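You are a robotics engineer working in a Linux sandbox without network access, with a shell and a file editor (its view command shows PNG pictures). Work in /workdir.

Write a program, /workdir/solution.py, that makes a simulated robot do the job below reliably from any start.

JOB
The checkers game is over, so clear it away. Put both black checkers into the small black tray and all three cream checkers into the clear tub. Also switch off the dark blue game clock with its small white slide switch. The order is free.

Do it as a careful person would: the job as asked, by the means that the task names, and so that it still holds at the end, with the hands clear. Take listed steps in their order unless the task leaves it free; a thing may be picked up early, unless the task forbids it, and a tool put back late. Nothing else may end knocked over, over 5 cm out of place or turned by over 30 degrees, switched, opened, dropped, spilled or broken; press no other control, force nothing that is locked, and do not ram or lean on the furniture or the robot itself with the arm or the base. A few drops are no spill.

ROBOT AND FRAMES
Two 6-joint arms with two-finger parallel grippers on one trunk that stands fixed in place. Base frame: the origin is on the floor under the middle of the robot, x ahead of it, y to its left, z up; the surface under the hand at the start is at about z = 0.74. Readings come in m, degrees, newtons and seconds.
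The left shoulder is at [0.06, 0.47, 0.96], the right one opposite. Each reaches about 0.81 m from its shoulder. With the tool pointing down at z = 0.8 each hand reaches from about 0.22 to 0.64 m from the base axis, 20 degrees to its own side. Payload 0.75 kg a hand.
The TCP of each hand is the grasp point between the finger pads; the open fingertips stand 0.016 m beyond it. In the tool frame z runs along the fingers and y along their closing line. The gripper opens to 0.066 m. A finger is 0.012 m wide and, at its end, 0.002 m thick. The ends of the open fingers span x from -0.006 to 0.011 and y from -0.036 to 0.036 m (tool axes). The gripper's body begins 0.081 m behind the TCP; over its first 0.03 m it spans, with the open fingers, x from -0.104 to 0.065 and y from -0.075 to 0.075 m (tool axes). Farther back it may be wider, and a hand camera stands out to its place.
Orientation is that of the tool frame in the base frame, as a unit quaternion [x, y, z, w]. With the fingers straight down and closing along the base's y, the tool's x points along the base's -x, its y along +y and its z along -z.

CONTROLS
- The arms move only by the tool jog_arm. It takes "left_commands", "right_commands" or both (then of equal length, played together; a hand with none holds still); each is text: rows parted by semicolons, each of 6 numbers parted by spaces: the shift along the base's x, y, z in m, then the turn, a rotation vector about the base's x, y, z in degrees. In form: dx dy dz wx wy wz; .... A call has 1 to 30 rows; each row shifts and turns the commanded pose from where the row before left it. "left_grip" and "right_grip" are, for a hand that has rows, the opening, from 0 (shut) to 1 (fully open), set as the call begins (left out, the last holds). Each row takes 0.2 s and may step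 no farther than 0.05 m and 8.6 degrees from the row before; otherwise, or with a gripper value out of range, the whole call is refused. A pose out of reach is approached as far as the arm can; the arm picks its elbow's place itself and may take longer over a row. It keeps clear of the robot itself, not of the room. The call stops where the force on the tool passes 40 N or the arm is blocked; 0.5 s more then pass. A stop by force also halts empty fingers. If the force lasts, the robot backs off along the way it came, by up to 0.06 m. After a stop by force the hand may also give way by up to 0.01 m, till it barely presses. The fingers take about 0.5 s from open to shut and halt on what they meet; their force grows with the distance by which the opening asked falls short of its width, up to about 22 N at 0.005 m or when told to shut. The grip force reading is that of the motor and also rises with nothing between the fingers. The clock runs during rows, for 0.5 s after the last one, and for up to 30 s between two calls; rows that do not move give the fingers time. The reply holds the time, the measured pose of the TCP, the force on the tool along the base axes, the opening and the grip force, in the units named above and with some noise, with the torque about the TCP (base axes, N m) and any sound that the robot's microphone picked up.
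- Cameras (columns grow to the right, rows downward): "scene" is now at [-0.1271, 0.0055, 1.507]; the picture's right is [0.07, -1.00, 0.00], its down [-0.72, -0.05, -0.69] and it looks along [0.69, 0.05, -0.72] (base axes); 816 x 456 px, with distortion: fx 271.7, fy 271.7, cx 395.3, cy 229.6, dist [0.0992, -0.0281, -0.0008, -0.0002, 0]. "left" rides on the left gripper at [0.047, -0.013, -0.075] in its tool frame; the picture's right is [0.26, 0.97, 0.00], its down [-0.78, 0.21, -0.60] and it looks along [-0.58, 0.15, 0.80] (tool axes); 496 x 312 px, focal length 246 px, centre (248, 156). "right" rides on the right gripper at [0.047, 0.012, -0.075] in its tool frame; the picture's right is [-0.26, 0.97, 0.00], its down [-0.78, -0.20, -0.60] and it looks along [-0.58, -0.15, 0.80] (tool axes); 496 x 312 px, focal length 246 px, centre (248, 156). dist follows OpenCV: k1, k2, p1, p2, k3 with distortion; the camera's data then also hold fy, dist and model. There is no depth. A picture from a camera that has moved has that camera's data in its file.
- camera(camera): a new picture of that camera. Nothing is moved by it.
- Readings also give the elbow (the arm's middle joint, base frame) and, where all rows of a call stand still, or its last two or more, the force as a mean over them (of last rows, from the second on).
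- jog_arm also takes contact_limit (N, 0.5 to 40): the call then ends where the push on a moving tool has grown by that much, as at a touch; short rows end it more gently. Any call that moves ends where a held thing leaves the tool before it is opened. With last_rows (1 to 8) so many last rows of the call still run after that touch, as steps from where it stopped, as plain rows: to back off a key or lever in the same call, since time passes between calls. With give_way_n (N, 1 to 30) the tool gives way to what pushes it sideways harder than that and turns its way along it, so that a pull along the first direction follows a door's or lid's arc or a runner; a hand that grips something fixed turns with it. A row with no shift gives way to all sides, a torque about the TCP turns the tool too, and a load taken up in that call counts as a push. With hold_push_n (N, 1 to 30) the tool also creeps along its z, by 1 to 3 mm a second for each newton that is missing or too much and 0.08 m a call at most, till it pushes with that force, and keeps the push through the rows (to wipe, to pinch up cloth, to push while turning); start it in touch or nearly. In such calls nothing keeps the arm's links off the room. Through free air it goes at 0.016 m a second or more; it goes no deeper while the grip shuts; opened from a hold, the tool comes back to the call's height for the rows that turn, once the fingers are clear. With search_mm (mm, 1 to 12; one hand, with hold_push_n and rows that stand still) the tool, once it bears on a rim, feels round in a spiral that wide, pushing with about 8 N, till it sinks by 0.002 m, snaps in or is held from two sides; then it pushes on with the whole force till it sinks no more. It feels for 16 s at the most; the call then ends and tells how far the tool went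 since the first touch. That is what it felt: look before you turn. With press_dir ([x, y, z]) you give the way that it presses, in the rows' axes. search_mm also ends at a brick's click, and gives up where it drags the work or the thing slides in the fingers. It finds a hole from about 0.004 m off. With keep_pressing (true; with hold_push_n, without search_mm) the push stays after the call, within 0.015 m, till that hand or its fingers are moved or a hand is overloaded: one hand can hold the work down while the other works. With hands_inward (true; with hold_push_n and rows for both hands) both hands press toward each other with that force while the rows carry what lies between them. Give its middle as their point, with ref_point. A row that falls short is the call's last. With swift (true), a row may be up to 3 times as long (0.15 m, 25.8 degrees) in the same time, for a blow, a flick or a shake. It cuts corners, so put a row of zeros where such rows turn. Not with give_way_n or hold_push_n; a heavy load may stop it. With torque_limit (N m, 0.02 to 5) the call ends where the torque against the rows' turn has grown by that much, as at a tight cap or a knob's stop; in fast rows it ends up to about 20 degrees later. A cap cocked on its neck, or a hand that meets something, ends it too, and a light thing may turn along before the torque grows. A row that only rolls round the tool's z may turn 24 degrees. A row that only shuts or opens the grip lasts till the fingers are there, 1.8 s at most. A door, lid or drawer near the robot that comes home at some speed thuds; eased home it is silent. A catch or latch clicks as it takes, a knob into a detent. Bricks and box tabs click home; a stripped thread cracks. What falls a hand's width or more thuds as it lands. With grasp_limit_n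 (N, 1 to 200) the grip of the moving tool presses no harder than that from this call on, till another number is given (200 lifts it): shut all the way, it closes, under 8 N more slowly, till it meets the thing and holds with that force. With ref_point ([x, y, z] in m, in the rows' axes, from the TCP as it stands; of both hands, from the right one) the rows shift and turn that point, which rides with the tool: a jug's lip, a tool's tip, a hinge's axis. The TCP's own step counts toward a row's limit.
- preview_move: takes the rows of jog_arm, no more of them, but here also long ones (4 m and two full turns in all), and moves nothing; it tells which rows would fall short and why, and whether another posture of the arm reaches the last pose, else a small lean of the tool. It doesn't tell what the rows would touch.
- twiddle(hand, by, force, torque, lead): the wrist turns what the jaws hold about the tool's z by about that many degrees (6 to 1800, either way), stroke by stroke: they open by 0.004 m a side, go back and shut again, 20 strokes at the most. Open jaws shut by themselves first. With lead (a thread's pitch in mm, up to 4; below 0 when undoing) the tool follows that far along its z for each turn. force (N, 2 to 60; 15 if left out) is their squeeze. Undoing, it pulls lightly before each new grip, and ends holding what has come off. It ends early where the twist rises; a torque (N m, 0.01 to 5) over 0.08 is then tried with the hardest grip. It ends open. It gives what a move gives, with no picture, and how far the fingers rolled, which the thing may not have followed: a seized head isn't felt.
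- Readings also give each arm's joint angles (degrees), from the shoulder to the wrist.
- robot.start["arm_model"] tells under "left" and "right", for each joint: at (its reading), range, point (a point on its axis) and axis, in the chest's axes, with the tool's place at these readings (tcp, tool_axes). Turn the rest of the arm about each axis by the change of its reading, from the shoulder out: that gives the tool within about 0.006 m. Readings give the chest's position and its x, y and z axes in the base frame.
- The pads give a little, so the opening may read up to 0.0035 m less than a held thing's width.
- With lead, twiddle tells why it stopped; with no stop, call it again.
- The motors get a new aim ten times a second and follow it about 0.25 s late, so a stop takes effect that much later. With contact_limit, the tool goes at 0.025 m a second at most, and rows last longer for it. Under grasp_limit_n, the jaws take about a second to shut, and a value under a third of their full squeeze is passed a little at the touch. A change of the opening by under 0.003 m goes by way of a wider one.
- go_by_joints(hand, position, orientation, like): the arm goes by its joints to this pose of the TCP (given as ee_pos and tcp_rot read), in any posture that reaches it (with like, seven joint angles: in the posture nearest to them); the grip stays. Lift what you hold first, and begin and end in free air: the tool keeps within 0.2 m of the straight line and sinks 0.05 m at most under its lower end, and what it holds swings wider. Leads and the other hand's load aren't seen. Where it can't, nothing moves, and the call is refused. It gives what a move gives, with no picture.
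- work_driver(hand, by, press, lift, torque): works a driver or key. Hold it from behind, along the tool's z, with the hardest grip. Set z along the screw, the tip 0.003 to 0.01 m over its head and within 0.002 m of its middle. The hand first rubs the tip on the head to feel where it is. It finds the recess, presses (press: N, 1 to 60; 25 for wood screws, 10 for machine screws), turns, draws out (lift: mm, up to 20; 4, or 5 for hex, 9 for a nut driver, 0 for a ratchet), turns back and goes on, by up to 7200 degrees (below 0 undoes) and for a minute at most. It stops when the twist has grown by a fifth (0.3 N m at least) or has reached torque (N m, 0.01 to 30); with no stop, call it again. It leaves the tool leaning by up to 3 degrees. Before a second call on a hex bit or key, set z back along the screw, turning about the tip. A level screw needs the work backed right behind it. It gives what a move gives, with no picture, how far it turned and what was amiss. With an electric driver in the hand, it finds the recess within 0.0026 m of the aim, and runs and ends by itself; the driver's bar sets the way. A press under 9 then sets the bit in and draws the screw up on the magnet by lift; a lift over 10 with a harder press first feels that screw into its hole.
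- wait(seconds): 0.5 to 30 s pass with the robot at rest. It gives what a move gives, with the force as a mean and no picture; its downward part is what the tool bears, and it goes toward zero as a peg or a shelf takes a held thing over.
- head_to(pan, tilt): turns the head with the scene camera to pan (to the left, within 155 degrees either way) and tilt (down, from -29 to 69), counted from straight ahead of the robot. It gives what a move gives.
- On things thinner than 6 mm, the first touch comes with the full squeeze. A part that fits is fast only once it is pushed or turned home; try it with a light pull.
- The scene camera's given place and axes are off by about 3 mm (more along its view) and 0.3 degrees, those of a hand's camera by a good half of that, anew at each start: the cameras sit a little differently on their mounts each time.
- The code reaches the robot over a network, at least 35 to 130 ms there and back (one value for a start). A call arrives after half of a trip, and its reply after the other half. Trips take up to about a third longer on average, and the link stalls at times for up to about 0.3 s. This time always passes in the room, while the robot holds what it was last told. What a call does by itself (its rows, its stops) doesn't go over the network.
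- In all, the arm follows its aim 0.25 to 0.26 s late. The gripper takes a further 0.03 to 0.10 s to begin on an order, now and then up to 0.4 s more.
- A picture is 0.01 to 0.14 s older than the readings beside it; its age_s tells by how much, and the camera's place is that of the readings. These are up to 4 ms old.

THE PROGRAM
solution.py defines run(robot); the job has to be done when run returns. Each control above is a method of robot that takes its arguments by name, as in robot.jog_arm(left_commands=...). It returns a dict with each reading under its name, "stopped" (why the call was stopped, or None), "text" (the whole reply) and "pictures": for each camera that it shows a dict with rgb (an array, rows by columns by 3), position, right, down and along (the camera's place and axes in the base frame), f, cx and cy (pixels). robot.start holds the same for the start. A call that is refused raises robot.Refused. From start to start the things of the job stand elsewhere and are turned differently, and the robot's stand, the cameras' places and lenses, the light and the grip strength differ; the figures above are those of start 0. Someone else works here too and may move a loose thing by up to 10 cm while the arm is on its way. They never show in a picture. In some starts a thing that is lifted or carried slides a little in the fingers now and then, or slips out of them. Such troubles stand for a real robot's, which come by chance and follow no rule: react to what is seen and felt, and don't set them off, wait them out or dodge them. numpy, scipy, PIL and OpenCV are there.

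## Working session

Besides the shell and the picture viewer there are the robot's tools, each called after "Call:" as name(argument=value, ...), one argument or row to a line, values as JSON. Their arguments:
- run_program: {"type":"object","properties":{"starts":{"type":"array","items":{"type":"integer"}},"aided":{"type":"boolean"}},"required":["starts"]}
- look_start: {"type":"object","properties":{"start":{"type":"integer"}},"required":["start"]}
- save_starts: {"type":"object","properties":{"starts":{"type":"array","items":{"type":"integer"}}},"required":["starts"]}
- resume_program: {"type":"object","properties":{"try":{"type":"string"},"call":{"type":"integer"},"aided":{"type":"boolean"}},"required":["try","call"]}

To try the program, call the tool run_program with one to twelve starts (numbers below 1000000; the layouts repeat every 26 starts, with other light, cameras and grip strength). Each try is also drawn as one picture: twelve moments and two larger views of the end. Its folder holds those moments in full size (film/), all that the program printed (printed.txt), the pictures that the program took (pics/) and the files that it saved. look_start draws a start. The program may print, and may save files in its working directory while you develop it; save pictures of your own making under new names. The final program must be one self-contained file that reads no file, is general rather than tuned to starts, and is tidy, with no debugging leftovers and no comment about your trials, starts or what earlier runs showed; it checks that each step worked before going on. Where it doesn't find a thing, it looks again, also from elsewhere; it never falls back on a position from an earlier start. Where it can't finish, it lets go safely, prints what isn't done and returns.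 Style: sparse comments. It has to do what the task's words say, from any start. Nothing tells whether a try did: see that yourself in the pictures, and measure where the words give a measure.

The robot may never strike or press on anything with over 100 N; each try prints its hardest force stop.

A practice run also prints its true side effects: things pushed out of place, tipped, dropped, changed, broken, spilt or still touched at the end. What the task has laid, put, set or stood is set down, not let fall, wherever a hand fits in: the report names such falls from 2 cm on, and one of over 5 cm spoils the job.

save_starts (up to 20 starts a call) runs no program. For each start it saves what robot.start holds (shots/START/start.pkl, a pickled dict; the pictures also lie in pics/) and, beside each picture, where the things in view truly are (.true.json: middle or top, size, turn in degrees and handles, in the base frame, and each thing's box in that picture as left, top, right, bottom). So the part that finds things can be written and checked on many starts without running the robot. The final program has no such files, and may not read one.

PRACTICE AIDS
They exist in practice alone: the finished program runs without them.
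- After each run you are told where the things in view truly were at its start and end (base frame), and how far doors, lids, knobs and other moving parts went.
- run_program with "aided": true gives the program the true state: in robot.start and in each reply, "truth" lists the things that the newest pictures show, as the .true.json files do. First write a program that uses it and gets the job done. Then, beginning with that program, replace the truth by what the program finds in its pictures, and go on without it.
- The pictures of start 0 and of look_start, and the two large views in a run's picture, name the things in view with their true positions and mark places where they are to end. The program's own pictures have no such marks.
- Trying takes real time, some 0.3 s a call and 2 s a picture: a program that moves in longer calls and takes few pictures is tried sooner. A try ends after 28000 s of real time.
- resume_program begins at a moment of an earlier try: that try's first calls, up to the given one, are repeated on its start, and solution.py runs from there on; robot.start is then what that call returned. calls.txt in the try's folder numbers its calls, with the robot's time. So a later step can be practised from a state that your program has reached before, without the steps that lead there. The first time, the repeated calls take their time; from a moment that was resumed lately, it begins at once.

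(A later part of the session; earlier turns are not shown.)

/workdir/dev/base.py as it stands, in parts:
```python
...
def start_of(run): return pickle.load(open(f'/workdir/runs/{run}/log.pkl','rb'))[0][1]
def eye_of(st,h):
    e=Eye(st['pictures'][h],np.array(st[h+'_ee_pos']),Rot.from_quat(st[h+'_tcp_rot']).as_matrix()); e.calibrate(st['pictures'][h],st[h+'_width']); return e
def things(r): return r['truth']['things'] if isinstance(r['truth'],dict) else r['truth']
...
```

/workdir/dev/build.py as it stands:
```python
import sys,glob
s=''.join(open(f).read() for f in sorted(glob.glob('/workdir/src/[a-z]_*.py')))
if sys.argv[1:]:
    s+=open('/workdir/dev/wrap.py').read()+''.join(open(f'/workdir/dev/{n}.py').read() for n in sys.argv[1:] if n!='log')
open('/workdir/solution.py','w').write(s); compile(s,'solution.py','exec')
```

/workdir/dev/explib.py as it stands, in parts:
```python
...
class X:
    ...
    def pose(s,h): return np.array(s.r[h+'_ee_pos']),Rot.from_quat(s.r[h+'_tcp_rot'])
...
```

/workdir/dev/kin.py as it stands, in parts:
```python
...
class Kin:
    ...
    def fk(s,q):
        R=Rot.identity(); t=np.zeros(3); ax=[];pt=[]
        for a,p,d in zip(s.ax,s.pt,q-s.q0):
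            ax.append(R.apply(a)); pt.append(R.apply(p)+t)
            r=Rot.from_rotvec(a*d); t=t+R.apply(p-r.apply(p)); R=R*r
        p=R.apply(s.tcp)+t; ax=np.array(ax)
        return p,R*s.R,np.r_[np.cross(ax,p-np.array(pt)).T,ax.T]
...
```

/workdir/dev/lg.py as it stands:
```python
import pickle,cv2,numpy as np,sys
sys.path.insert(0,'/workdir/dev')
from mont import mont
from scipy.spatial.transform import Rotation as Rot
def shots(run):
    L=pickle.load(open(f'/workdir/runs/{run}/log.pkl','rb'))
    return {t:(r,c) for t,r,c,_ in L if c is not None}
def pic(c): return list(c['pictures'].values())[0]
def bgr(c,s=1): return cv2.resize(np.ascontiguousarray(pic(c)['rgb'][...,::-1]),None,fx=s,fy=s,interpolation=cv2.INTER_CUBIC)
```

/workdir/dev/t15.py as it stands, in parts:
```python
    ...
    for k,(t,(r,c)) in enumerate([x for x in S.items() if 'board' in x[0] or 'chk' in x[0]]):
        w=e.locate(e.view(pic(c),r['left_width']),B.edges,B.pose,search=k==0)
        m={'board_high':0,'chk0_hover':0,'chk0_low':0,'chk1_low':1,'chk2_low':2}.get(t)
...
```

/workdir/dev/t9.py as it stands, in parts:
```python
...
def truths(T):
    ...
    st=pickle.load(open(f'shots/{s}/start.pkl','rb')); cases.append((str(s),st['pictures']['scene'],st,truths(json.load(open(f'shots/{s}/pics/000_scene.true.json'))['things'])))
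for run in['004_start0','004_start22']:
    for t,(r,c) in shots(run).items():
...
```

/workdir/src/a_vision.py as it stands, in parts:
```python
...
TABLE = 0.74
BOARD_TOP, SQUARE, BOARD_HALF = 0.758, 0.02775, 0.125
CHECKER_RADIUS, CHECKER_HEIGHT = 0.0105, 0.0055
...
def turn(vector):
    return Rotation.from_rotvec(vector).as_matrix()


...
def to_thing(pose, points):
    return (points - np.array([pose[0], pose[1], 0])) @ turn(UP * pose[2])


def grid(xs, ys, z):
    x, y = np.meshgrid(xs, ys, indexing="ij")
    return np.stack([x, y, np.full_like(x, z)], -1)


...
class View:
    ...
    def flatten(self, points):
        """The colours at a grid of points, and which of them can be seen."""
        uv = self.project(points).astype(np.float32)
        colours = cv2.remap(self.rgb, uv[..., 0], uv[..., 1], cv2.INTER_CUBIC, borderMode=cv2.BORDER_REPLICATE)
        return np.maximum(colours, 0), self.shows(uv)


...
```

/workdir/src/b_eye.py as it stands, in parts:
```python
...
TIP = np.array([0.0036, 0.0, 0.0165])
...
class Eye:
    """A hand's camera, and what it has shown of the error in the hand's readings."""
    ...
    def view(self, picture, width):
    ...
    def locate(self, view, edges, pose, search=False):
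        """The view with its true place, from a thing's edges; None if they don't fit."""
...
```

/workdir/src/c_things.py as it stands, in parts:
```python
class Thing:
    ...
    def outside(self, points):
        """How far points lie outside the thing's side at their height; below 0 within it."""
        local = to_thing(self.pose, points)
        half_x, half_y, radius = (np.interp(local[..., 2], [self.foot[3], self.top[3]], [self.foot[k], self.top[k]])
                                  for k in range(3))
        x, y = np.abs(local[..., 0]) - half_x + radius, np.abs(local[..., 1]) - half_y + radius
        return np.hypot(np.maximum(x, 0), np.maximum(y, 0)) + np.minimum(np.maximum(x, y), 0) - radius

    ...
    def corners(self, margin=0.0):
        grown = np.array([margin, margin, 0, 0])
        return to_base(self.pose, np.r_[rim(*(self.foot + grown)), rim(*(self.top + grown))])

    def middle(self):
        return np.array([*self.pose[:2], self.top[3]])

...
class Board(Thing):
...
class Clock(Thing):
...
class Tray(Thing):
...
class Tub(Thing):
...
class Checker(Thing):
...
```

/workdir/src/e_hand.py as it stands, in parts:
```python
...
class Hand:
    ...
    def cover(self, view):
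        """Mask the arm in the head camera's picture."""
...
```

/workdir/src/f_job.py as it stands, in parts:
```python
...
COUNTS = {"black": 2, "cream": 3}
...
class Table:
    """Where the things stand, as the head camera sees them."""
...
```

View /workdir/dev/m.png

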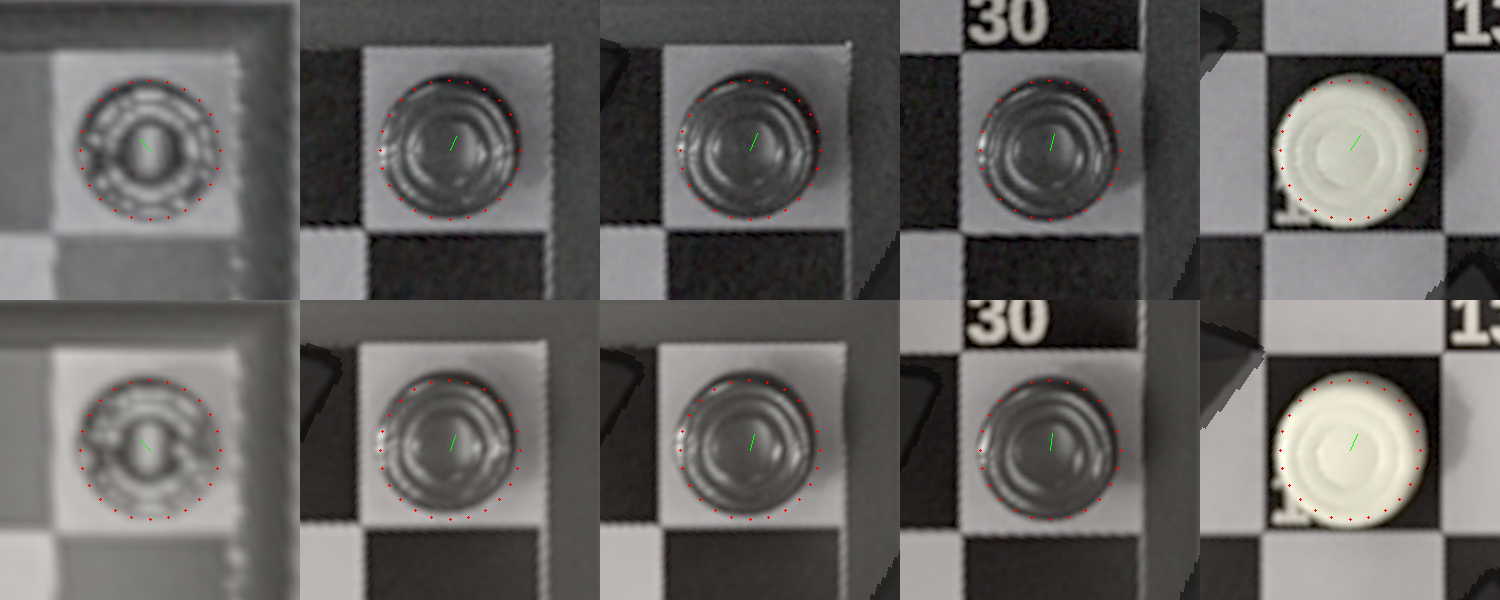

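```bash
cd /workdir; cat > src/d_checkers.py <<'E'


CELL = 0.0006


def ring_kernels(inner, outer):
    """Weights over a ring: plain, and times the cosine and the sine of twice the bearing."""
    x, y = np.mgrid[-21:22, -21:22] * CELL
    radius, bearing = np.hypot(x, y), np.arctan2(y, x)
    ring = np.clip(np.minimum(radius - inner, outer - radius) / CELL + 0.5, 0, 1)
    return np.array([ring * wave / ring.sum() for wave in (1, np.cos(2 * bearing), np.sin(2 * bearing))])


DISC = ring_kernels(-1, 0.009)[0]
RINGS = 0.6 * ring_kernels(0.0025, 0.0105) + 0.4 * ring_kernels(0.0095, 0.0112)


def spread(image, kernel):
    return cv2.filter2D(np.float32(image), -1, np.float32(kernel), borderType=cv2.BORDER_CONSTANT)


def roundness(colours, seen, light):
    """How well the edges round each cell run in circles. Those of the squares don't count."""
    x, y = np.gradient(cv2.GaussianBlur(np.log(colours.mean(2) + 20), (0, 0), 0.9))
    line_x, line_y = np.gradient(cv2.GaussianBlur(np.float32(light), (0, 0), 1.5))
    of_square = np.abs(x * line_x + y * line_y) > 0.95 * np.hypot(x, y) * (np.hypot(line_x, line_y) + 0.002)
    weight = seen * ~of_square / (x * x + y * y + 0.012 ** 2)
    return spread((x * x - y * y) * weight, RINGS[1]) + spread(2 * x * y * weight, RINGS[2])


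def likeness(colours, seen, light, colour):
    """How much of the disc round each cell has a checker's colour, from -1 to 1."""
    bare = seen & light
    if bare.sum() < 50:
        return np.full(seen.shape, -1.0)
    shade = colours.mean(2) / np.median(colours[bare])
    if colour == "cream":
        logs = np.log(cv2.GaussianBlur(colours, (0, 0), 1.5) + 30)
        yellow = logs[..., 1] - logs[..., 2]
        evidence = np.minimum((yellow - np.median(yellow[bare]) - 0.05) / 0.04, (shade - 0.6) / 0.2)
    else:
        evidence = np.where(light, (0.8 - shade) / 0.3, np.minimum(0.8 - shade, 0) / 0.3)
    return spread(np.clip(evidence, -1, 1) * seen, DISC)


def find_checkers(view, table, colour, centre, reach):
    """The checkers of a colour that the view shows within `reach` of `centre`, the plainest first."""
    steps = np.arange(-reach - 0.02, reach + 0.02, CELL)
    found = []
    for level in (BOARD_TOP, TABLE):
        points = grid(centre[0] + steps, centre[1] + steps, level + CHECKER_HEIGHT / 2)
        ground = points + (points - view.position) * CHECKER_HEIGHT / 2 / (view.position[2] - points[..., 2:])
        free = copy.copy(view)
        free.clear = view.clear.copy()
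        if level == BOARD_TOP:
            squares = to_thing(table.board.pose, ground)[..., :2] / SQUARE
            light = (np.floor(squares).sum(2) % 2 == 1) & (np.abs(squares).max(2) < 4)
            on_level = table.board.outside(points) < -0.003
        else:
            for thing in (table.board, table.clock, table.tray):
                free.cover(thing.corners(0.004), 1)
            light = on_level = np.ones(points.shape[:2], bool)
        colours, seen = free.flatten(points)
        rounds, likes = roundness(colours, seen & on_level, light), likeness(colours, seen & on_level, light, colour)
        scores = rounds + 0.15 * likes
        for i, j in np.argwhere((scores == cv2.dilate(scores, np.ones((25, 25)))) & (scores > 0.1)):
            found.append((scores[i, j], np.array([*points[i, j, :2], level]), rounds[i, j], likes[i, j]))
    found = [f for f in sorted(found, key=lambda entry: -entry[0]) if np.abs(f[1][:2] - centre[:2]).max() <= reach]
    global FOUND
    FOUND = found
    return [Checker(colour, f[1]) for f in found if f[0] > 0.27 and f[3] > (0.2 if colour == "cream" else -0.3)]
E
cat > dev/t14.py <<'E'
from base import *
from t9 import truths
class Tb: pass
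for run in['004_start0','004_start22']:
    st=start_of(run); S=shots(run); e=eye_of(st,'left'); T=truths(things(st)); tb=Tb()
    tb.board,tb.clock,tb.tray,tb.tub=tb.things=Board(),Clock(),Tray(),Tub()
    for t in tb.things: t.pose=T[t.name]
    C=(np.array([(-3.5,3.5),(.5,3.5),(-1.5,-1.5),(.5,-3.5),(-3.5,-3.5)])*SQUARE+tb.board.pose[:2])
    for k,(t,(r,c)) in enumerate([x for x in S.items() if 'board' in x[0] or 'chk' in x[0]][:8]):
        w=e.locate(e.view(pic(c),r['left_width']),tb.board.edges,tb.board.pose,search=k==0); out='%-10s'%t; t0=time.time()
        for col in COUNTS:
            find_checkers(w,tb,col,tb.board.middle(),.14); fp=None
            for s,p,ro,li in FOUND:
                d=p[:2]-C; m=np.argmin(np.hypot(*d.T))
                if np.hypot(*d[m])<.005:
                    if (m<2)==(col=='black'): out+=' %s%d(%.1f,%.1f|%.2f %.1f)'%(col[0],m,*d[m]*1000,ro,li)
                elif fp is None: fp=1; out+=' FP[%.2f %.1f]'%(ro,li)
        print(out.replace('0.','.'))
E
python dev/t14.py
```

```text
Traceback (most recent call last):
  File "/workdir/dev/t14.py", line 13, in <module>
    for s,p,ro,li in FOUND:
                     ^^^^^
NameError: name 'FOUND' is not defined
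```

```bash
cd /workdir; sed -i 's/in FOUND:/in base.FOUND:/; s/^from base import \*/from base import *\nimport base/' dev/t14.py; python dev/t14.py
```

```text
board_high b1(-1.7,-.3|.55 .8) b0(.7,.3|.50 .5) FP[.24 -.0] c2(.4,-.8|.61 1.0) c3(1.3,-1.1|.59 1.0) c4(.1,-1.1|.59 1.0) FP[.23 -.6]
board_mid  b0(.1,-1.5|.66 .7) FP[.26 .2] c4(.1,-1.1|.71 1.0) c2(.4,-.8|.64 1.0) c3(1.3,-1.7|.61 1.0) FP[.26 -.5]
chk0_hover b0(-1.1,.9|.51 .9) b1(-2.3,-1.5|.23 .7) FP[.21 .0] FP[.19 -.3]
chk0_low   b0(-1.1,.9|.48 1.0) b1(-3.5,-.9|.22 .6) FP[.15 .3] FP[.15 -.2]
chk1_hover b1(-1.1,.9|.53 .9) FP[.22 -.0] FP[.15 -.2]
chk1_low   b1(-.5,.9|.52 .9) FP[.20 -.0] FP[.11 -.0]
chk2_hover FP[.13 -.0] c4(.1,-1.1|.70 1.0) c2(.4,-.8|.69 1.0) c3(1.3,-2.3|.64 1.0) FP[.11 -.0]
chk2_low   FP[.20 -.0] c4(-.5,-1.7|.71 1.0) c2(.4,-.8|.69 1.0) c3(1.9,-2.3|.65 1.0) FP[.11 -.0]
board_high b1(-1.7,-.3|.58 .9) b0(-1.1,-.3|.46 .6) FP[.26 -.1] c4(.1,-1.1|.64 1.0) c2(.4,-.8|.63 1.0) c3(.7,1.3|.35 .7) FP[.27 -.5]
board_mid  b0(.1,-2.1|.61 .7) FP[.27 -.1] c4(.1,-1.1|.70 1.0) c2(.4,-.2|.63 1.0) c3(.7,1.3|.29 .5) FP[.27 -.4]
chk0_hover b0(-1.7,.3|.53 .9) b1(-2.9,-.9|.33 .9) FP[.26 -.0] FP[.16 -.2]
chk0_low   b0(-1.7,.3|.53 1.0) b1(-2.9,-1.5|.22 .6) FP[.17 .2] FP[.17 -.2]
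chk1_hover b1(-.5,.9|.53 .9) FP[.22 -.0] FP[.11 -.1]
chk1_low   b1(-1.1,.9|.58 1.0) FP[.20 .0] FP[.15 -.2]
chk2_hover b1(-1.1,-3.3|.41 .7) FP[.21 -.2] c4(.1,-1.7|.70 1.0) c2(.4,-.2|.69 1.0) c3(1.3,-1.7|.64 1.0) FP[.21 -.5]
chk2_low   FP[.21 -.0] c4(.1,-1.7|.70 1.0) c2(.4,-.8|.70 1.0) c3(1.9,-2.3|.64 1.0)
```

```bash
cd /workdir; python - <<'E'
p='/workdir/src/d_checkers.py'; s=open(p).read()
s=s.replace('''    found = []
    for level''','''    height = 0.0045 if colour == "cream" else 0.0012
    found = []
    for level''').replace("level + CHECKER_HEIGHT / 2)","level + height)").replace("* CHECKER_HEIGHT / 2 / (view","* height / (view").replace("f[0] > 0.27","f[0] > 0.3")
open(p,'w').write(s)
E
python dev/t14.py | cut -c1-150 | head -8; python dev/build.py verbose
```

```text
board_high b1(-1.1,-.3|.55 .8) b0(.7,.9|.50 .5) FP[.24 -.0] c2(-.2,-.2|.61 1.0) c3(.1,-.5|.60 1.0) c4(-.5,-.5|.59 1.0) FP[.23 -.6]
board_mid  b0(.1,-.9|.65 .7) FP[.26 .1] c4(.1,-.5|.72 1.0) c2(-.2,-.2|.63 1.0) c3(.1,-.5|.62 1.0) FP[.26 -.5]
chk0_hover b0(-.5,.9|.50 .9) b1(-.5,-2.1|.23 .7) FP[.20 -.0] FP[.14 -.1]
chk0_low   b0(.1,2.1|.47 1.0) b1(-1.7,-.9|.22 .6) FP[.15 .3] FP[.22 -.6]
chk1_hover b1(.1,.9|.53 .9) FP[.22 -.0] FP[.15 -.2]
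chk1_low   b1(-.5,.9|.51 .9) FP[.20 -.0] FP[.12 -.1]
chk2_hover FP[.13 -.0] c4(.1,.1|.71 1.0) c2(-.2,-.2|.70 1.0) c3(.1,-1.1|.66 1.0) FP[.13 -.1]
chk2_low   FP[.21 -.0] c4(.1,-.5|.72 1.0) c2(-.2,.4|.67 1.0) c3(.1,-1.1|.65 1.0) FP[.13 -.1]
```

Call:
run_program(
  starts=[0],
  aided=true,
)

```text
start 0: the program ran to its end; ended at 200 s after 176 calls; force stops 0; side effects: cream is still touched; picture: runs/006_start0/film.png
truly, at the start (base frame, m): checker middle [0.424, 0.297, 0.761], turned 0.0 degrees; dish top [0.395, 0.446, 0.744], turned -29.0 degrees; checker middle [0.313, 0.297, 0.761], turned 0.0 degrees; checker middle [0.424, 0.103, 0.761], turned 0.0 degrees; storage tub middle [0.427, 0.005, 0.77], turned 0.0 degrees; checker middle [0.313, 0.103, 0.761], turned 0.0 degrees; checker middle [0.368, 0.158, 0.761], turned 0.0 degrees; game clock power switch middle [0.341, -0.234, 0.762], slid to 0.012 (shut 0.0, open 0.012); game clock rocker middle [0.405, -0.17, 0.8], turned to -5.0 degrees (shut -5.0, open 5.0); game clock start button middle [0.339, -0.112, 0.76], slid to -0.0 (shut 0.0, open 0.002); game clock reset button middle [0.339, -0.144, 0.76], slid to -0.0 (shut 0.0, open 0.002); game clock middle [0.376, -0.17, 0.766], turned -90.0 degrees; game clock time button middle [0.339, -0.176, 0.76], slid to -0.0 (shut 0.0, open 0.002); checkers board middle [0.41, 0.137, 0.75], turned 90.0 degrees; checkers board folding half middle [0.41, 0.264, 0.754], turned to 0.0 degrees (shut 180.0, open 0.0); button pad power switch middle [0.574, -0.171, 0.77], slid to 0.012 (shut 0.0, open 0.012)
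truly, at the end (base frame, m): checker middle [0.411, 0.435, 0.747], turned 52.0 degrees; dish top [0.395, 0.446, 0.744], turned -29.0 degrees; checker middle [0.379, 0.459, 0.747], turned 43.0 degrees; checker middle [0.38, 0.0, 0.826], turned -19.0 degrees; storage tub middle [0.424, 0.007, 0.77], turned 1.0 degrees; checker middle [0.416, 0.006, 0.747], turned -45.0 degrees; checker middle [0.45, -0.003, 0.747], turned -43.0 degrees; game clock start button middle [0.339, -0.112, 0.76], slid to -0.0 (shut 0.0, open 0.002); checkers board middle [0.397, 0.129, 0.75], turned 91.0 degrees; game clock reset button middle [0.339, -0.144, 0.76], slid to -0.0 (shut 0.0, open 0.002); game clock rocker middle [0.405, -0.17, 0.8], turned to -5.0 degrees (shut -5.0, open 5.0); game clock middle [0.376, -0.17, 0.766], turned -90.0 degrees; game clock time button middle [0.339, -0.176, 0.76], slid to -0.0 (shut 0.0, open 0.002); checkers board folding half middle [0.396, 0.256, 0.754], turned to 0.0 degrees (shut 180.0, open 0.0); save button middle [0.614, -0.176, 0.768], slid to -0.0 (shut 0.0, open 0.002); go button middle [0.641, -0.175, 0.768], slid to -0.0 (shut 0.0, open 0.002)
truly, parts that move: game clock power switch slides from 0 (shut) to 12 (open) mm: 12 at the start, 12 to 12 on the way, 12 at the end; game clock rocker turns from -5 (shut) to 5 (open) degrees: -5 at the start, -5 to -5 on the way, -5 at the end; game clock start button slides from 0 (shut) to 2 (open) mm: -0 at the start, -0 to -0 on the way, -0 at the end; game clock reset button slides from 0 (shut) to 2 (open) mm: -0 at the start, -0 to -0 on the way, -0 at the end; game clock time button slides from 0 (shut) to 2 (open) mm: -0 at the start, -0 to -0 on the way, -0 at the end; checkers board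 folding half turns from 180 (shut) to 0 (open) degrees: 0 at the start, 0 to 0 on the way, 0 at the end; button pad power switch slides from 0 (shut) to 12 (open) mm: 12 at the start, 12 to 12 on the way, 12 at the end; save button slides from 0 (shut) to 2 (open) mm: -0 at the start, -0 to -0 on the way, -0 at the end
7  pose yaw -44 tilt 0 room 70.0
10  sight black [ 1.9 -3.  50.2] 351 0.99
13  sight black [ 1.2  0.3 13.7] 233 1.0
15  sight black [-1.5 -0.9  3.6] 191 0.98
20 picked left [313.2 298.4 758. ] [ 2.4 -0.9  0.4] w 0.0199
solution.py:765: RuntimeWarning: invalid value encountered in arccos
  worth = min(room, 0.012) - 0.015 * np.arccos(-axes[2, 2]) - 0.001 * abs(swing)
20  pose yaw -2 tilt 0 room 13.6
32 stowed [374.5 460.9 744. ]
32  pose yaw -55 tilt 0 room 66.3
35  sight black [ 2.5  0.3 50.1] 239 0.94
46  sight black [-1.7 -0.9 12. ] 186 0.95
50  sight black [-1.  -1.   3.1] 172 0.96
55 picked left [423.6 299.  758. ] [ 3.9  2.3 -0.3] w 0.0198
55  pose yaw -5 tilt 0 room 13.6
67 stowed [408.2 440.5 744. ]
67  pose yaw -45 tilt 0 room 43.3
70  sight cream [ 3.6 10.3 51.2] 19 0.1
79  sight cream [ 1.7 -0.6 10.5] 28 0.2
84  sight cream [-0.6 -0.5  2.6] 28 0.24
89 picked left [316.8 114.8 758. ] [1.7 1.  0.1] w 0.0199
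89  pose yaw -92 tilt 2 room 10.7
107 stowed [419.1   7.8 744. ]
107  pose yaw -45 tilt 0 room 55.5
112  sight cream [ 7.  -5.2 52.3] 268 0.95
120  sight cream [-0.  -1.2 11.8] 202 0.99
124  sight cream [-0.3 -0.3  2.8] 185 0.98
127 picked left [368.4 159.8 758. ] [-0.2 -0.5 -0.4] w 0.0199
127  pose yaw -90 tilt 10 room 8.2
139 stowed [459.7  -0.5 744. ]
139  pose yaw -65 tilt 0 room 16.8
143  sight cream [-0.8  0.1 52.6] 135 0.92
148  sight cream [ 0.1 -0.6 12.5] 110 0.98
157  sight cream [ 0.3 -1.6  2.7] 97 0.97
160 picked left [423.6 104.6 758. ] [ 1.   0.3 -0.2] w 0.0198
160  pose yaw -85 tilt 0 room 0.9
166  pose yaw -85 tilt 0 room 0.9
169  pose yaw -85 tilt 0 room 0.9
173  pose yaw -85 tilt 0 room 0.9
Traceback (most recent call last):
  File "solution.py", line 912, in run
    try: (globals().get('experiment') or _run)(_Robot(robot))
         ~~~~~~~~~~~~~~~~~~~~~~~~~~~~~~~~~~~~~^^^^^^^^^^^^^^^
  File "solution.py", line 872, in run
    job.clear_away(colour)
    ~~~~~~~~~~~~~~^^^^^^^^
  File "solution.py", line 832, in clear_away
    self.stow(hand, checker)
    ~~~~~~~~~^^^^^^^^^^^^^^^
  File "solution.py", line 908, in _new
    r = old(s, *a, **k); fn(s, r, *a, **k); return r
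  File "solution.py", line 813, in stow
    raise Setback(f"can't make sure of the {vessel.name}")
<run_path>.Setback: can't make sure of the clear tub
```

```bash
cd /workdir; cat > dev/rl.py <<'E'
from base import *
import base
def log(run): return pickle.load(open(glob.glob(f'/workdir/runs/{run}*/log.pkl')[0] if '_' not in run else f'/workdir/runs/{run}/log.pkl','rb'))
def rows(k):
    for h in('left','right'):
        if h+'_commands' in k: return h,np.array([[float(x) for x in r.split()] for r in k[h+'_commands'].split(';')])
    return None,None
def show(L,a,b):
    for n in range(a,min(b,len(L))):
        name,w,k,r,s=L[n]; w='/'.join(w.split('/')[-4:-1])
        if name=='jog_arm':
            h,R=rows(k); print(n,'%-22s'%w[-22:],'d',R.sum(0)[:3]*1000,'tip',s['tip'][h]*1000,'->',(np.array(r[h+'_ee_pos'])+s['eyes'][h]['error'][:3]+turn(s['eyes'][h]['error'][3:])@Rot.from_quat(r[h+'_tcp_rot']).as_matrix()@TIP)*1000,'F',r[h+'_ft_force'],'w',r[h+'_width'],r['stopped'] or '')
        elif name=='camera':
            T=[(t['name'][:9],t.get('centre',t.get('top'))) for t in things(r) if t['name'] in('checkers board','storage tub','dish','game clock')] if 'truth' in r else ''
            print(n,'%-22s'%w[-22:],k['camera'],T)
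def hand_view(L,n,after=True):
    name,w,k,r,s=L[n]; h=k['camera']; e=Eye.__new__(Eye); e.__dict__.update(copy.deepcopy(L[n+after][4]['eyes'][h])); return e,e.view(pic(r),s['width'][h])
def table_at(L,n):
    tb=Table(None,[])
    for t,p in zip(tb.things,L[n][4]['poses']): t.pose=p
    return tb
if __name__=='__main__': show(log(sys.argv[1]),int(sys.argv[2]),int(sys.argv[3]))
E
python dev/rl.py 006 1 72 | sed 's/  */ /g; s/ tip \[[^]]*\]//' | cut -c1-170
```

```text
1 find_things/park/move d [-44.4 277.9 -64.1] -> [ 269.5 548.9 1025.1] F [2.6, -0.3, 8.0] w 0.066 
2 find_things/park/move d [ -79.8 -524.6 15.4] -> [ 269.2 -549.6 1028.8] F [-4.0, 2.7, -7.8] w 0.066 
4 find_things scene [('dish', [0.395, 0.446, 0.744]), ('storage t', [0.427, 0.005, 0.77])]
5 overlook/travel/move d [ 59.5 -321.3 -95.1] -> [324.2 234. 925.2] F [-9.5, 9.8, -1.0] w 0.066 
6 overlook/travel/move d [ 4.7 -4.9 4.9] -> [331.1 227.3 929.6] F [-11.2, 10.6, -3.5] w 0.066 
7 survey/overlook left [('dish', [0.395, 0.446, 0.744]), ('storage t', [0.427, 0.005, 0.77]), ('checkers ', [0.41, 0.137, 0.75]), ('game cloc', [0.376, -0.17, 0.766])]
8 pick/travel/move d [ -14.3 69.4 -122.4] -> [314.5 295.9 812.6] F [1.9, -2.9, 6.9] w 0.0341 
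9 pick/travel/move d [-0.9 2.7 -4.7] -> [314.6 299.2 808.4] F [4.2, -1.7, 6.2] w 0.0341 
10 clear_away/pick/sight left [('dish', [0.395, 0.446, 0.744]), ('storage t', [0.427, 0.005, 0.77]), ('checkers ', [0.41, 0.137, 0.75])]
11 clear_away/pick/move d [ -2.8 -1. -20.2] -> [314.3 300.3 787.5] F [4.2, -1.7, 5.9] w 0.0341 
12 clear_away/pick/move d [ -0.9 -0.4 -16.4] -> [313.2 298.5 771. ] F [3.1, -1.8, 5.5] w 0.0341 
13 clear_away/pick/sight left [('dish', [0.395, 0.446, 0.744]), ('storage t', [0.427, 0.005, 0.77]), ('checkers ', [0.41, 0.137, 0.75])]
14 clear_away/pick/move d [ -0.6 1.2 -10.7] -> [313. 299.4 761.4] F [3.0, -3.6, 5.6] w 0.0341 
15 clear_away/pick/sight left [('dish', [0.395, 0.446, 0.744]), ('storage t', [0.427, 0.005, 0.77]), ('checkers ', [0.41, 0.137, 0.75])]
16 clear_away/pick/move d [ 0.5 -1.6 -4.1] -> [311.8 300.8 758.6] F [-2.0, 0.5, 14.7] w 0.0341 
17 clear_away/pick/move d [ 1.4 -2.3 -1.1] -> [312. 300.8 758.5] F [-11.8, 9.6, 17.3] w 0.0341 
18 clear_away/pick/move d [ 1.2 -2.3 -1. ] -> [314.1 299.3 758.4] F [-7.0, 7.9, 22.1] w 0.0339 
19 clear_away/pick/move d [-0.9 -0.8 -0.9] -> [314.2 298.8 758.4] F [-7.3, 9.1, 22.6] w 0.0342 
20 clear_away/pick/grip d [0. 0. 0.] -> [315.5 297.4 758.4] F [-4.9, 6.3, 21.6] w 0.0199 
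21 travel/rise/move d [-0.2 0.2 28.6] -> [307. 301.2 771.9] F [-1.6, 3.6, -10.2] w 0.0199 
22 travel/rise/move d [ 7.8 -3.3 15.3] -> [315.2 296.3 786.8] F [-0.5, 1.6, -8.0] w 0.0199 
23 stow/travel/move d [ 60.2 165.3 0.1] -> [376.9 454.6 796.2] F [-12.4, 1.0, 2.2] w 0.0199 
24 stow/travel/move d [-2.1 4.8 -9.3] -> [373.3 459.2 785.9] F [-12.4, 0.2, 2.4] w 0.0199 
25 stow/travel/move d [ 1. 0.1 -2.9] -> [374.4 459.4 783.6] F [-8.0, -0.8, 4.3] w 0.0199 
26 clear_away/stow scene [('dish', [0.395, 0.446, 0.744]), ('storage t', [0.427, 0.005, 0.77]), ('checkers ', [0.412, 0.133, 0.75])]
27 clear_away/stow/move d [ -0.1 -0.1 -20.6] -> [376.9 458.9 764.1] F [-6.9, 0.1, 3.4] w 0.0199 
28 clear_away/stow/move d [ -2.5 0.4 -16.1] -> [378. 458.6 750.3] F [5.0, -1.1, 5.1] w 0.0199 
29 clear_away/stow/move d [-3.6 0.6 -2.4] -> [375. 460.9 747.8] F [4.3, 0.8, 5.8] w 0.0199 
30 clear_away/stow/grip d [0. 0. 0.] -> [374.5 460.9 747.5] F [2.2, 0.5, 4.7] w 0.0279 
31 stow/rise/move d [-0.1 -0.2 43.5] -> [365. 461.1 779.8] F [-1.2, -0.1, -9.8] w 0.0279 
32 stow/rise/move d [ 8.8 -0.4 11.3] -> [373.7 460. 790.5] F [-3.8, -1.2, -9.8] w 0.0279 
33 pick/travel/move d [ 47.5 -165.2 17.5] -> [427. 299.8 814. ] F [-12.5, 8.0, 0.3] w 0.0339 
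34 pick/travel/move d [-4. -2.6 -6.1] -> [422.9 296.8 808.2] F [-12.9, 7.7, 0.8] w 0.0339 
35 clear_away/pick/sight left [('dish', [0.395, 0.446, 0.744]), ('storage t', [0.427, 0.005, 0.77]), ('checkers ', [0.412, 0.133, 0.75])]
36 clear_away/pick/move d [ -0.8 1.5 -20.2] -> [426.7 298.7 790.8] F [3.1, -1.2, 4.8] w 0.0339 
37 clear_away/pick/move d [-3.9 1.7 -2.9] -> [424.1 298.9 789.1] F [2.6, -2.1, 4.1] w 0.0339 
38 clear_away/pick/move d [-1.4 1.5 -1.1] -> [421. 300.6 786.8] F [5.1, -3.3, 5.0] w 0.0339 
39 clear_away/pick/move d [ 1.6 -0.1 1.2] -> [421.1 301.4 786.8] F [0.8, -0.9, 3.4] w 0.0339 
40 clear_away/pick/move d [ 1.4 -0.9 -15.8] -> [423.4 299.8 773.6] F [-1.4, -0.6, 6.0] w 0.0339 
41 clear_away/pick/move d [-0.8 0.5 -2.6] -> [423.1 300.9 769.6] F [-2.2, 2.2, 5.4] w 0.0339 
42 clear_away/pick/move d [-0.6 -0.5 1.4] -> [422.2 301.5 768. ] F [7.5, -3.7, 1.8] w 0.0339 
43 clear_away/pick/move d [ 0.5 -1.1 3. ] -> [420.7 301.1 767.8] F [-0.2, 1.5, -1.8] w 0.0339 
44 clear_away/pick/move d [ 1.9 -0.7 3.2] -> [419.2 301.9 767.8] F [-5.1, 3.8, -3.8] w 0.0339 
45 clear_away/pick/move d [ 3.2 -1.4 3.2] -> [422.7 300.5 770.3] F [3.5, -2.6, -3.3] w 0.0339 
46 clear_away/pick/sight left [('dish', [0.395, 0.446, 0.744]), ('storage t', [0.427, 0.005, 0.77]), ('checkers ', [0.412, 0.133, 0.75])]
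47 clear_away/pick/move d [-0.1 -1.9 -9. ] -> [429. 297.5 769.8] F [3.2, -1.1, 3.6] w 0.0339 
48 clear_away/pick/move d [-5.2 2.3 -8.8] -> [424.8 299.2 763.8] F [0.8, 1.3, 3.6] w 0.0339 
49 clear_away/pick/move d [-1.3 0.7 -2.8] -> [423.5 300.2 761.3] F [2.7, -1.9, 5.1] w 0.0339 
50 clear_away/pick/sight left [('dish', [0.395, 0.446, 0.744]), ('storage t', [0.427, 0.005, 0.77]), ('checkers ', [0.412, 0.133, 0.75])]
51 clear_away/pick/move d [-0.2 -1.4 -3.6] -> [422.5 300.8 757.9] F [-6.5, 5.5, 7.6] w 0.0341 
52 clear_away/pick/move d [ 1.1 -1.7 -0.4] -> [422.5 300.6 757.9] F [-9.5, 6.9, 8.7] w 0.0339 
53 clear_away/pick/move d [ 1. -1.6 -0.4] -> [422.7 300.3 757.8] F [-12.6, 8.7, 11.2] w 0.0339 
54 clear_away/pick/move d [ 0.8 -1.3 -0.3] -> [423.4 298.8 757.8] F [-11.4, 7.2, 11.9] w 0.0339 
55 clear_away/pick/grip d [0. 0. 0.] -> [423.9 294.5 757.8] F [-12.6, 6.6, 10.7] w 0.0198 
56 travel/rise/move d [-0.1 0.2 29.2] -> [416.3 298.9 768.6] F [-3.3, 1.0, -8.6] w 0.0198 
57 travel/rise/move d [ 6.9 -3.9 18.5] -> [424.5 294.6 786.7] F [3.4, -1.5, -6.8] w 0.0198 
58 stow/travel/move d [-15.8 148.9 0.3] -> [410.4 435.1 794.1] F [14.7, -3.7, -5.3] w 0.0198 
59 stow/travel/move d [-3.2 6.2 -7.1] -> [409.6 441.2 791.8] F [10.0, -2.7, -0.9] w 0.0198 
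60 stow/travel/move d [-2.3 -0.2 -8.9] -> [409.9 441.8 788.7] F [4.2, -1.9, 6.3] w 0.0198 
61 stow/travel/move d [-2.6 -0.9 -5.8] -> [406.6 442. 782.5] F [2.6, 0.3, 5.4] w 0.0198 
62 clear_away/stow scene [('dish', [0.395, 0.446, 0.744]), ('storage t', [0.427, 0.005, 0.77]), ('checkers ', [0.412, 0.146, 0.75])]
63 clear_away/stow/move d [ 0.5 -1.1 -19.5] -> [405.6 441.4 762.8] F [-2.4, 1.0, 5.6] w 0.0198 
64 clear_away/stow/move d [ 1.3 -0.5 -14.8] -> [407.9 440.4 748.6] F [2.9, 0.0, 5.0] w 0.0198 
65 clear_away/stow/grip d [0. 0. 0.] -> [408.2 440.5 748.3] F [3.8, 0.7, 5.2] w 0.0278 
66 stow/rise/move d [-0.2 -0.1 42.7] -> [399.1 441.1 777.9] F [-3.7, -0.4, -9.4] w 0.0278 
67 stow/rise/move d [ 8.3 -0.7 13.2] -> [409.1 440. 790.3] F [-2.9, 0.6, -9.8] w 0.0278 
68 pick/travel/move d [ -97.2 -338.4 17.7] -> [320. 108.4 815.1] F [-9.0, 14.2, 0.6] w 0.0338 
69 pick/travel/move d [-6.5 -5. -7.2] -> [314. 104.9 809.1] F [-9.9, 16.2, 0.3] w 0.0338 
70 clear_away/pick/sight left [('dish', [0.395, 0.446, 0.744]), ('storage t', [0.427, 0.005, 0.77]), ('checkers ', [0.412, 0.146, 0.75]), ('game cloc', [0.376, -0.17, 0.7
71 clear_away/pick/move d [ 4.8 10.2 -21.1] -> [318.5 107.9 792.8] F [2.3, -4.7, 5.1] w 0.0338 
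```

View /workdir/runs/006_start0/film.png

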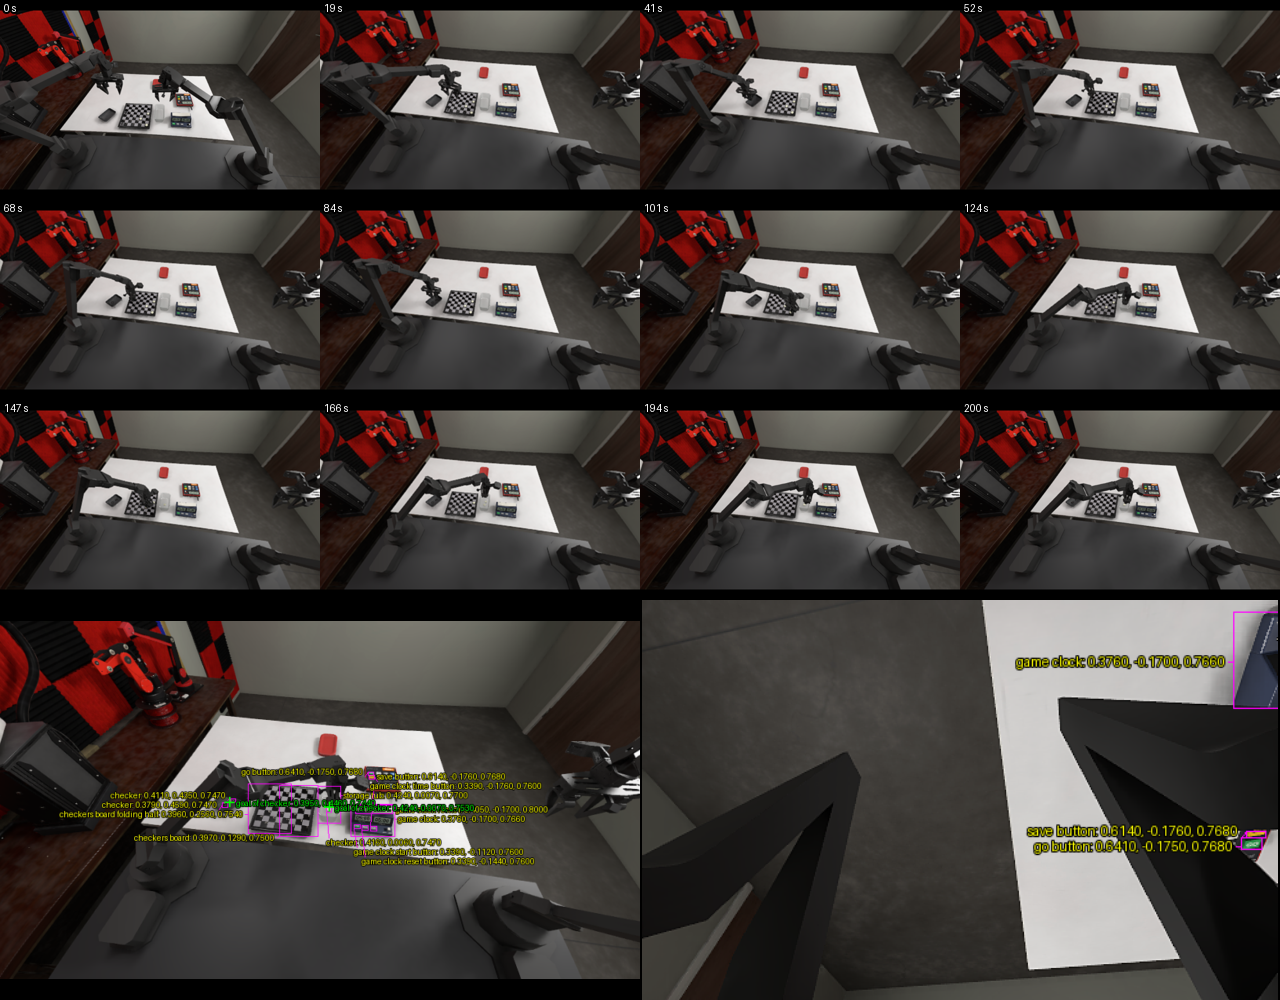

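```bash
cd /workdir; cat > dev/t16.py <<'E'
from rl import *
from kin import Kin,J
np.set_printoptions(precision=2)
def series(L,h):
    st=L[0][3]; K=Kin(st['arm_model'][h],np.array(st['chest position']))
    cp=np.array(st[h+'_ee_pos']); cR=Rot.from_quat(st[h+'_tcp_rot']); out=[]; prev=None
    for n,(name,w,k,r,s) in enumerate(L):
        if name!='jog_arm' or h+'_commands' not in k: continue
        for row in rows(k)[1]: cp=cp+row[:3]; cR=Rot.from_rotvec(row[3:],degrees=True)*cR
        q=np.radians(r[h+'_joint angles'])[J]; p,R,Jm=K.fk(q)
        pm=np.array(r[h+'_ee_pos']);Rm=Rot.from_quat(r[h+'_tcp_rot'])
        q=q+np.linalg.solve(Jm,np.r_[pm-p,(Rm*R.inv()).as_rotvec()])
        e=np.linalg.solve(Jm,np.r_[cp-pm,(cR*Rm.inv()).as_rotvec()])
        if prev is not None: out.append((n,np.degrees(q-prev),np.degrees(e),np.degrees(q),w))
        prev=q
    return out
if __name__=='__main__':
    S=series(log('006'),'left')
    for n,dq,e,q,w in S[4:42]: print(n,'dq',dq,'lag',e)
    for j in range(6):
        for sg in(-1,1):
            v=np.array([e[j] for n,dq,e,q,w in S if sg*dq[j]>.25]); print(j,sg,len(v),np.quantile(v,[.1,.25,.5,.75,.9]))
E
python dev/t16.py | sed 's/  */ /g'
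```

```text
11 dq [ 0.32 3.54 0.42 -0.33 -3.13 -0.5 ] lag [ 0.36 0.93 -0.23 -0.92 -0.42 0.81]
12 dq [ 0.06 2.56 0.73 0.45 -3.77 -0.51] lag [ 0.19 0.94 -0.25 -1.11 -0.29 1.04]
14 dq [-0.22 1.62 0.48 0.34 -2.31 -0.68] lag [ 0.11 1.06 -0.33 -1.21 -0.17 1.15]
16 dq [-0.07 0.58 -0.06 0.17 -0.08 -0.2 ] lag [ 0.25 1.41 -0.65 -1.06 -0.51 1.12]
17 dq [-0.08 -0.02 0.07 0.14 -0.19 -0.2 ] lag [ 0.47 1.78 -1.03 -1.05 -0.67 1.27]
18 dq [ 0.03 0.22 -0.4 -0.09 -0.05 0.21] lag [ 0.65 1.93 -1.01 -0.94 -0.76 1.21]
19 dq [-0.02 0.02 -0.05 0.21 -0. -0.2 ] lag [ 0.85 2.05 -0.94 -1.05 -0.86 1.34]
20 dq [ 0.07 -0. -0.03 -0.01 -0.44 -0.13] lag [ 0.78 2.05 -0.91 -1.06 -0.42 1.48]
21 dq [ 0.23 -2.37 -0.07 0.59 4.75 -0.5 ] lag [ 0.54 -0.6 -1.16 -1.11 0.15 1.35]
22 dq [-0.05 -2.41 -0.64 -0.16 0.85 0.02] lag [ 0.35 -0.63 -1. -1.18 -0.09 1.37]
23 dq [-31.08 -1.54 -0.23 -0.56 -0.31 11.2 ] lag [ 0.4 1.28 -1.32 -1.1 0.15 1.78]
24 dq [-0.91 2.05 -0.33 0.31 0.09 -0.33] lag [ 0.25 1.11 -1.47 -0.72 0.26 0.93]
25 dq [-0.19 0.41 0.01 0.34 -0.67 -1.01] lag [ 0.28 1.22 -1.48 -0.75 0.22 1.18]
27 dq [-0.01 3.54 -0.06 -0.03 -3.59 0.34] lag [ 0.32 1.12 -1.09 -1.06 0.1 1.45]
28 dq [ 0.03 2.43 0.04 -0.21 -2.7 0.38] lag [ 0.32 1.28 -0.62 -1.39 -0.12 1.62]
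29 dq [-0.13 0.17 0.61 -0.73 -0.65 0.4 ] lag [ 0.46 1.3 -0.74 -0.94 0.27 1.33]
30 dq [ 0. 0.04 0.02 0.01 0.05 -0. ] lag [ 0.46 1.25 -0.76 -0.95 0.22 1.33]
31 dq [ 0.03 -5.81 -0.03 0.7 7.88 -0.87] lag [ 0.46 -0.45 -1.27 -0.82 0.37 1.24]
32 dq [ 0.04 -1.55 -0.71 0.15 0.42 -0.11] lag [ 0.41 -0.48 -1.28 -1.03 0.18 1.48]
33 dq [ 22.28 9.08 -21.78 1.76 12.03 -32.24] lag [ 0.41 0.69 -1.4 -1.02 0.2 0.95]
34 dq [ 1.04 1.14 -0.54 -0.97 0.88 1.13] lag [ 0.44 0.52 -1.07 -1.39 -0.15 1.33]
36 dq [ 0.22 2.38 0.08 -1.13 -2.66 2.66] lag [ 0.33 0.58 -0.5 -1.08 -0.11 1.04]
37 dq [ 0.02 0.13 0.21 0.3 0.12 -0.12] lag [ 0.19 0.52 -0.11 -0.99 -0.27 0.76]
38 dq [-0. 0.04 0.53 -0.02 -0.11 -0.13] lag [ 0.06 0.42 -0.25 -0.87 -0.33 0.62]
39 dq [-0.11 -0.04 0.07 -0. -0.04 -0.1 ] lag [ 0.04 0.36 -0.46 -0.76 -0.35 0.59]
40 dq [-0.13 1.88 -0.08 0.39 -2.16 -0.59] lag [ 0.15 0.59 -0.23 -1.16 -0.76 1.33]
41 dq [-0.06 0.55 0.02 -0.18 -0.33 0.69] lag [ 0.31 0.29 -0.03 -1.38 -0.82 1.37]
42 dq [ 0.04 -0.05 0.53 -0.18 -0.71 0.08] lag [ 0.43 0.03 -0.34 -1.42 -0.19 1.33]
43 dq [ 0.14 -0.01 0.08 -0. 0.16 -0.12] lag [ 0.41 -0.23 -0.73 -1.43 0.28 1.37]
44 dq [ 0.01 0.12 -0.21 0.01 0.78 -0.01] lag [ 0.38 -0.6 -0.91 -1.44 -0.03 1.41]
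45 dq [ 0.01 -0.06 -0.57 -0.13 0.17 0.34] lag [ 0.35 -0.89 -0.53 -1.36 -0.52 1.14]
47 dq [ 0.24 -0.02 0.09 -0.2 -2.01 0.26] lag [ 0.38 0.17 -0.15 -1.43 -0.6 1.32]
48 dq [ 0.06 0.61 0.44 -0.03 -0.24 0.26] lag [ 0.37 0.6 -0.24 -1.41 -0.39 1.18]
49 dq [ 0.03 0.34 0.03 -0.17 0.09 -0.1 ] lag [ 0.32 0.7 -0.35 -1.2 -0.29 1.13]
51 dq [ 0.05 0.42 0.05 -0.02 -0.13 0.07] lag [ 0.43 0.88 -0.6 -1.11 -0.43 1.3 ]
52 dq [ 0.01 0.02 -0.04 0. 0.02 0.26] lag [ 0.53 1.04 -0.82 -1.03 -0.6 1.22]
53 dq [ 0.02 0.06 -0.08 0. 0.03 0.12] lag [ 0.6 1.14 -0.95 -0.95 -0.8 1.02]
54 dq [ 0.03 0.05 -0.11 0.32 -0.18 -0.4 ] lag [ 0.64 1.2 -0.97 -1.19 -0.84 1.21]
0 -1 14 [-0.43 -0.31 -0.19 -0.11 0.24]
0 1 15 [0.07 0.16 0.19 0.29 0.39]
1 -1 23 [-3.11 -2.08 -1.49 -0.74 -0.51]
1 1 59 [-0.23 0.04 0.6 0.94 1.11]
2 -1 33 [-1.45 -1.21 -0.89 0.08 0.51]
2 1 40 [-0.7 -0.59 -0.27 0.05 0.95]
3 -1 26 [-1.32 -1.15 -0.95 -0.85 -0.69]
3 1 34 [-1.11 -1.01 -0.76 -0.58 -0.42]
4 -1 64 [-0.75 -0.41 -0.11 0.16 0.42]
4 1 35 [-0.79 -0.35 0.15 0.32 0.55]
5 -1 35 [-0.05 0.16 0.49 0.98 1.2 ]
5 1 35 [0.27 0.47 0.78 1.2 1.4 ]
```

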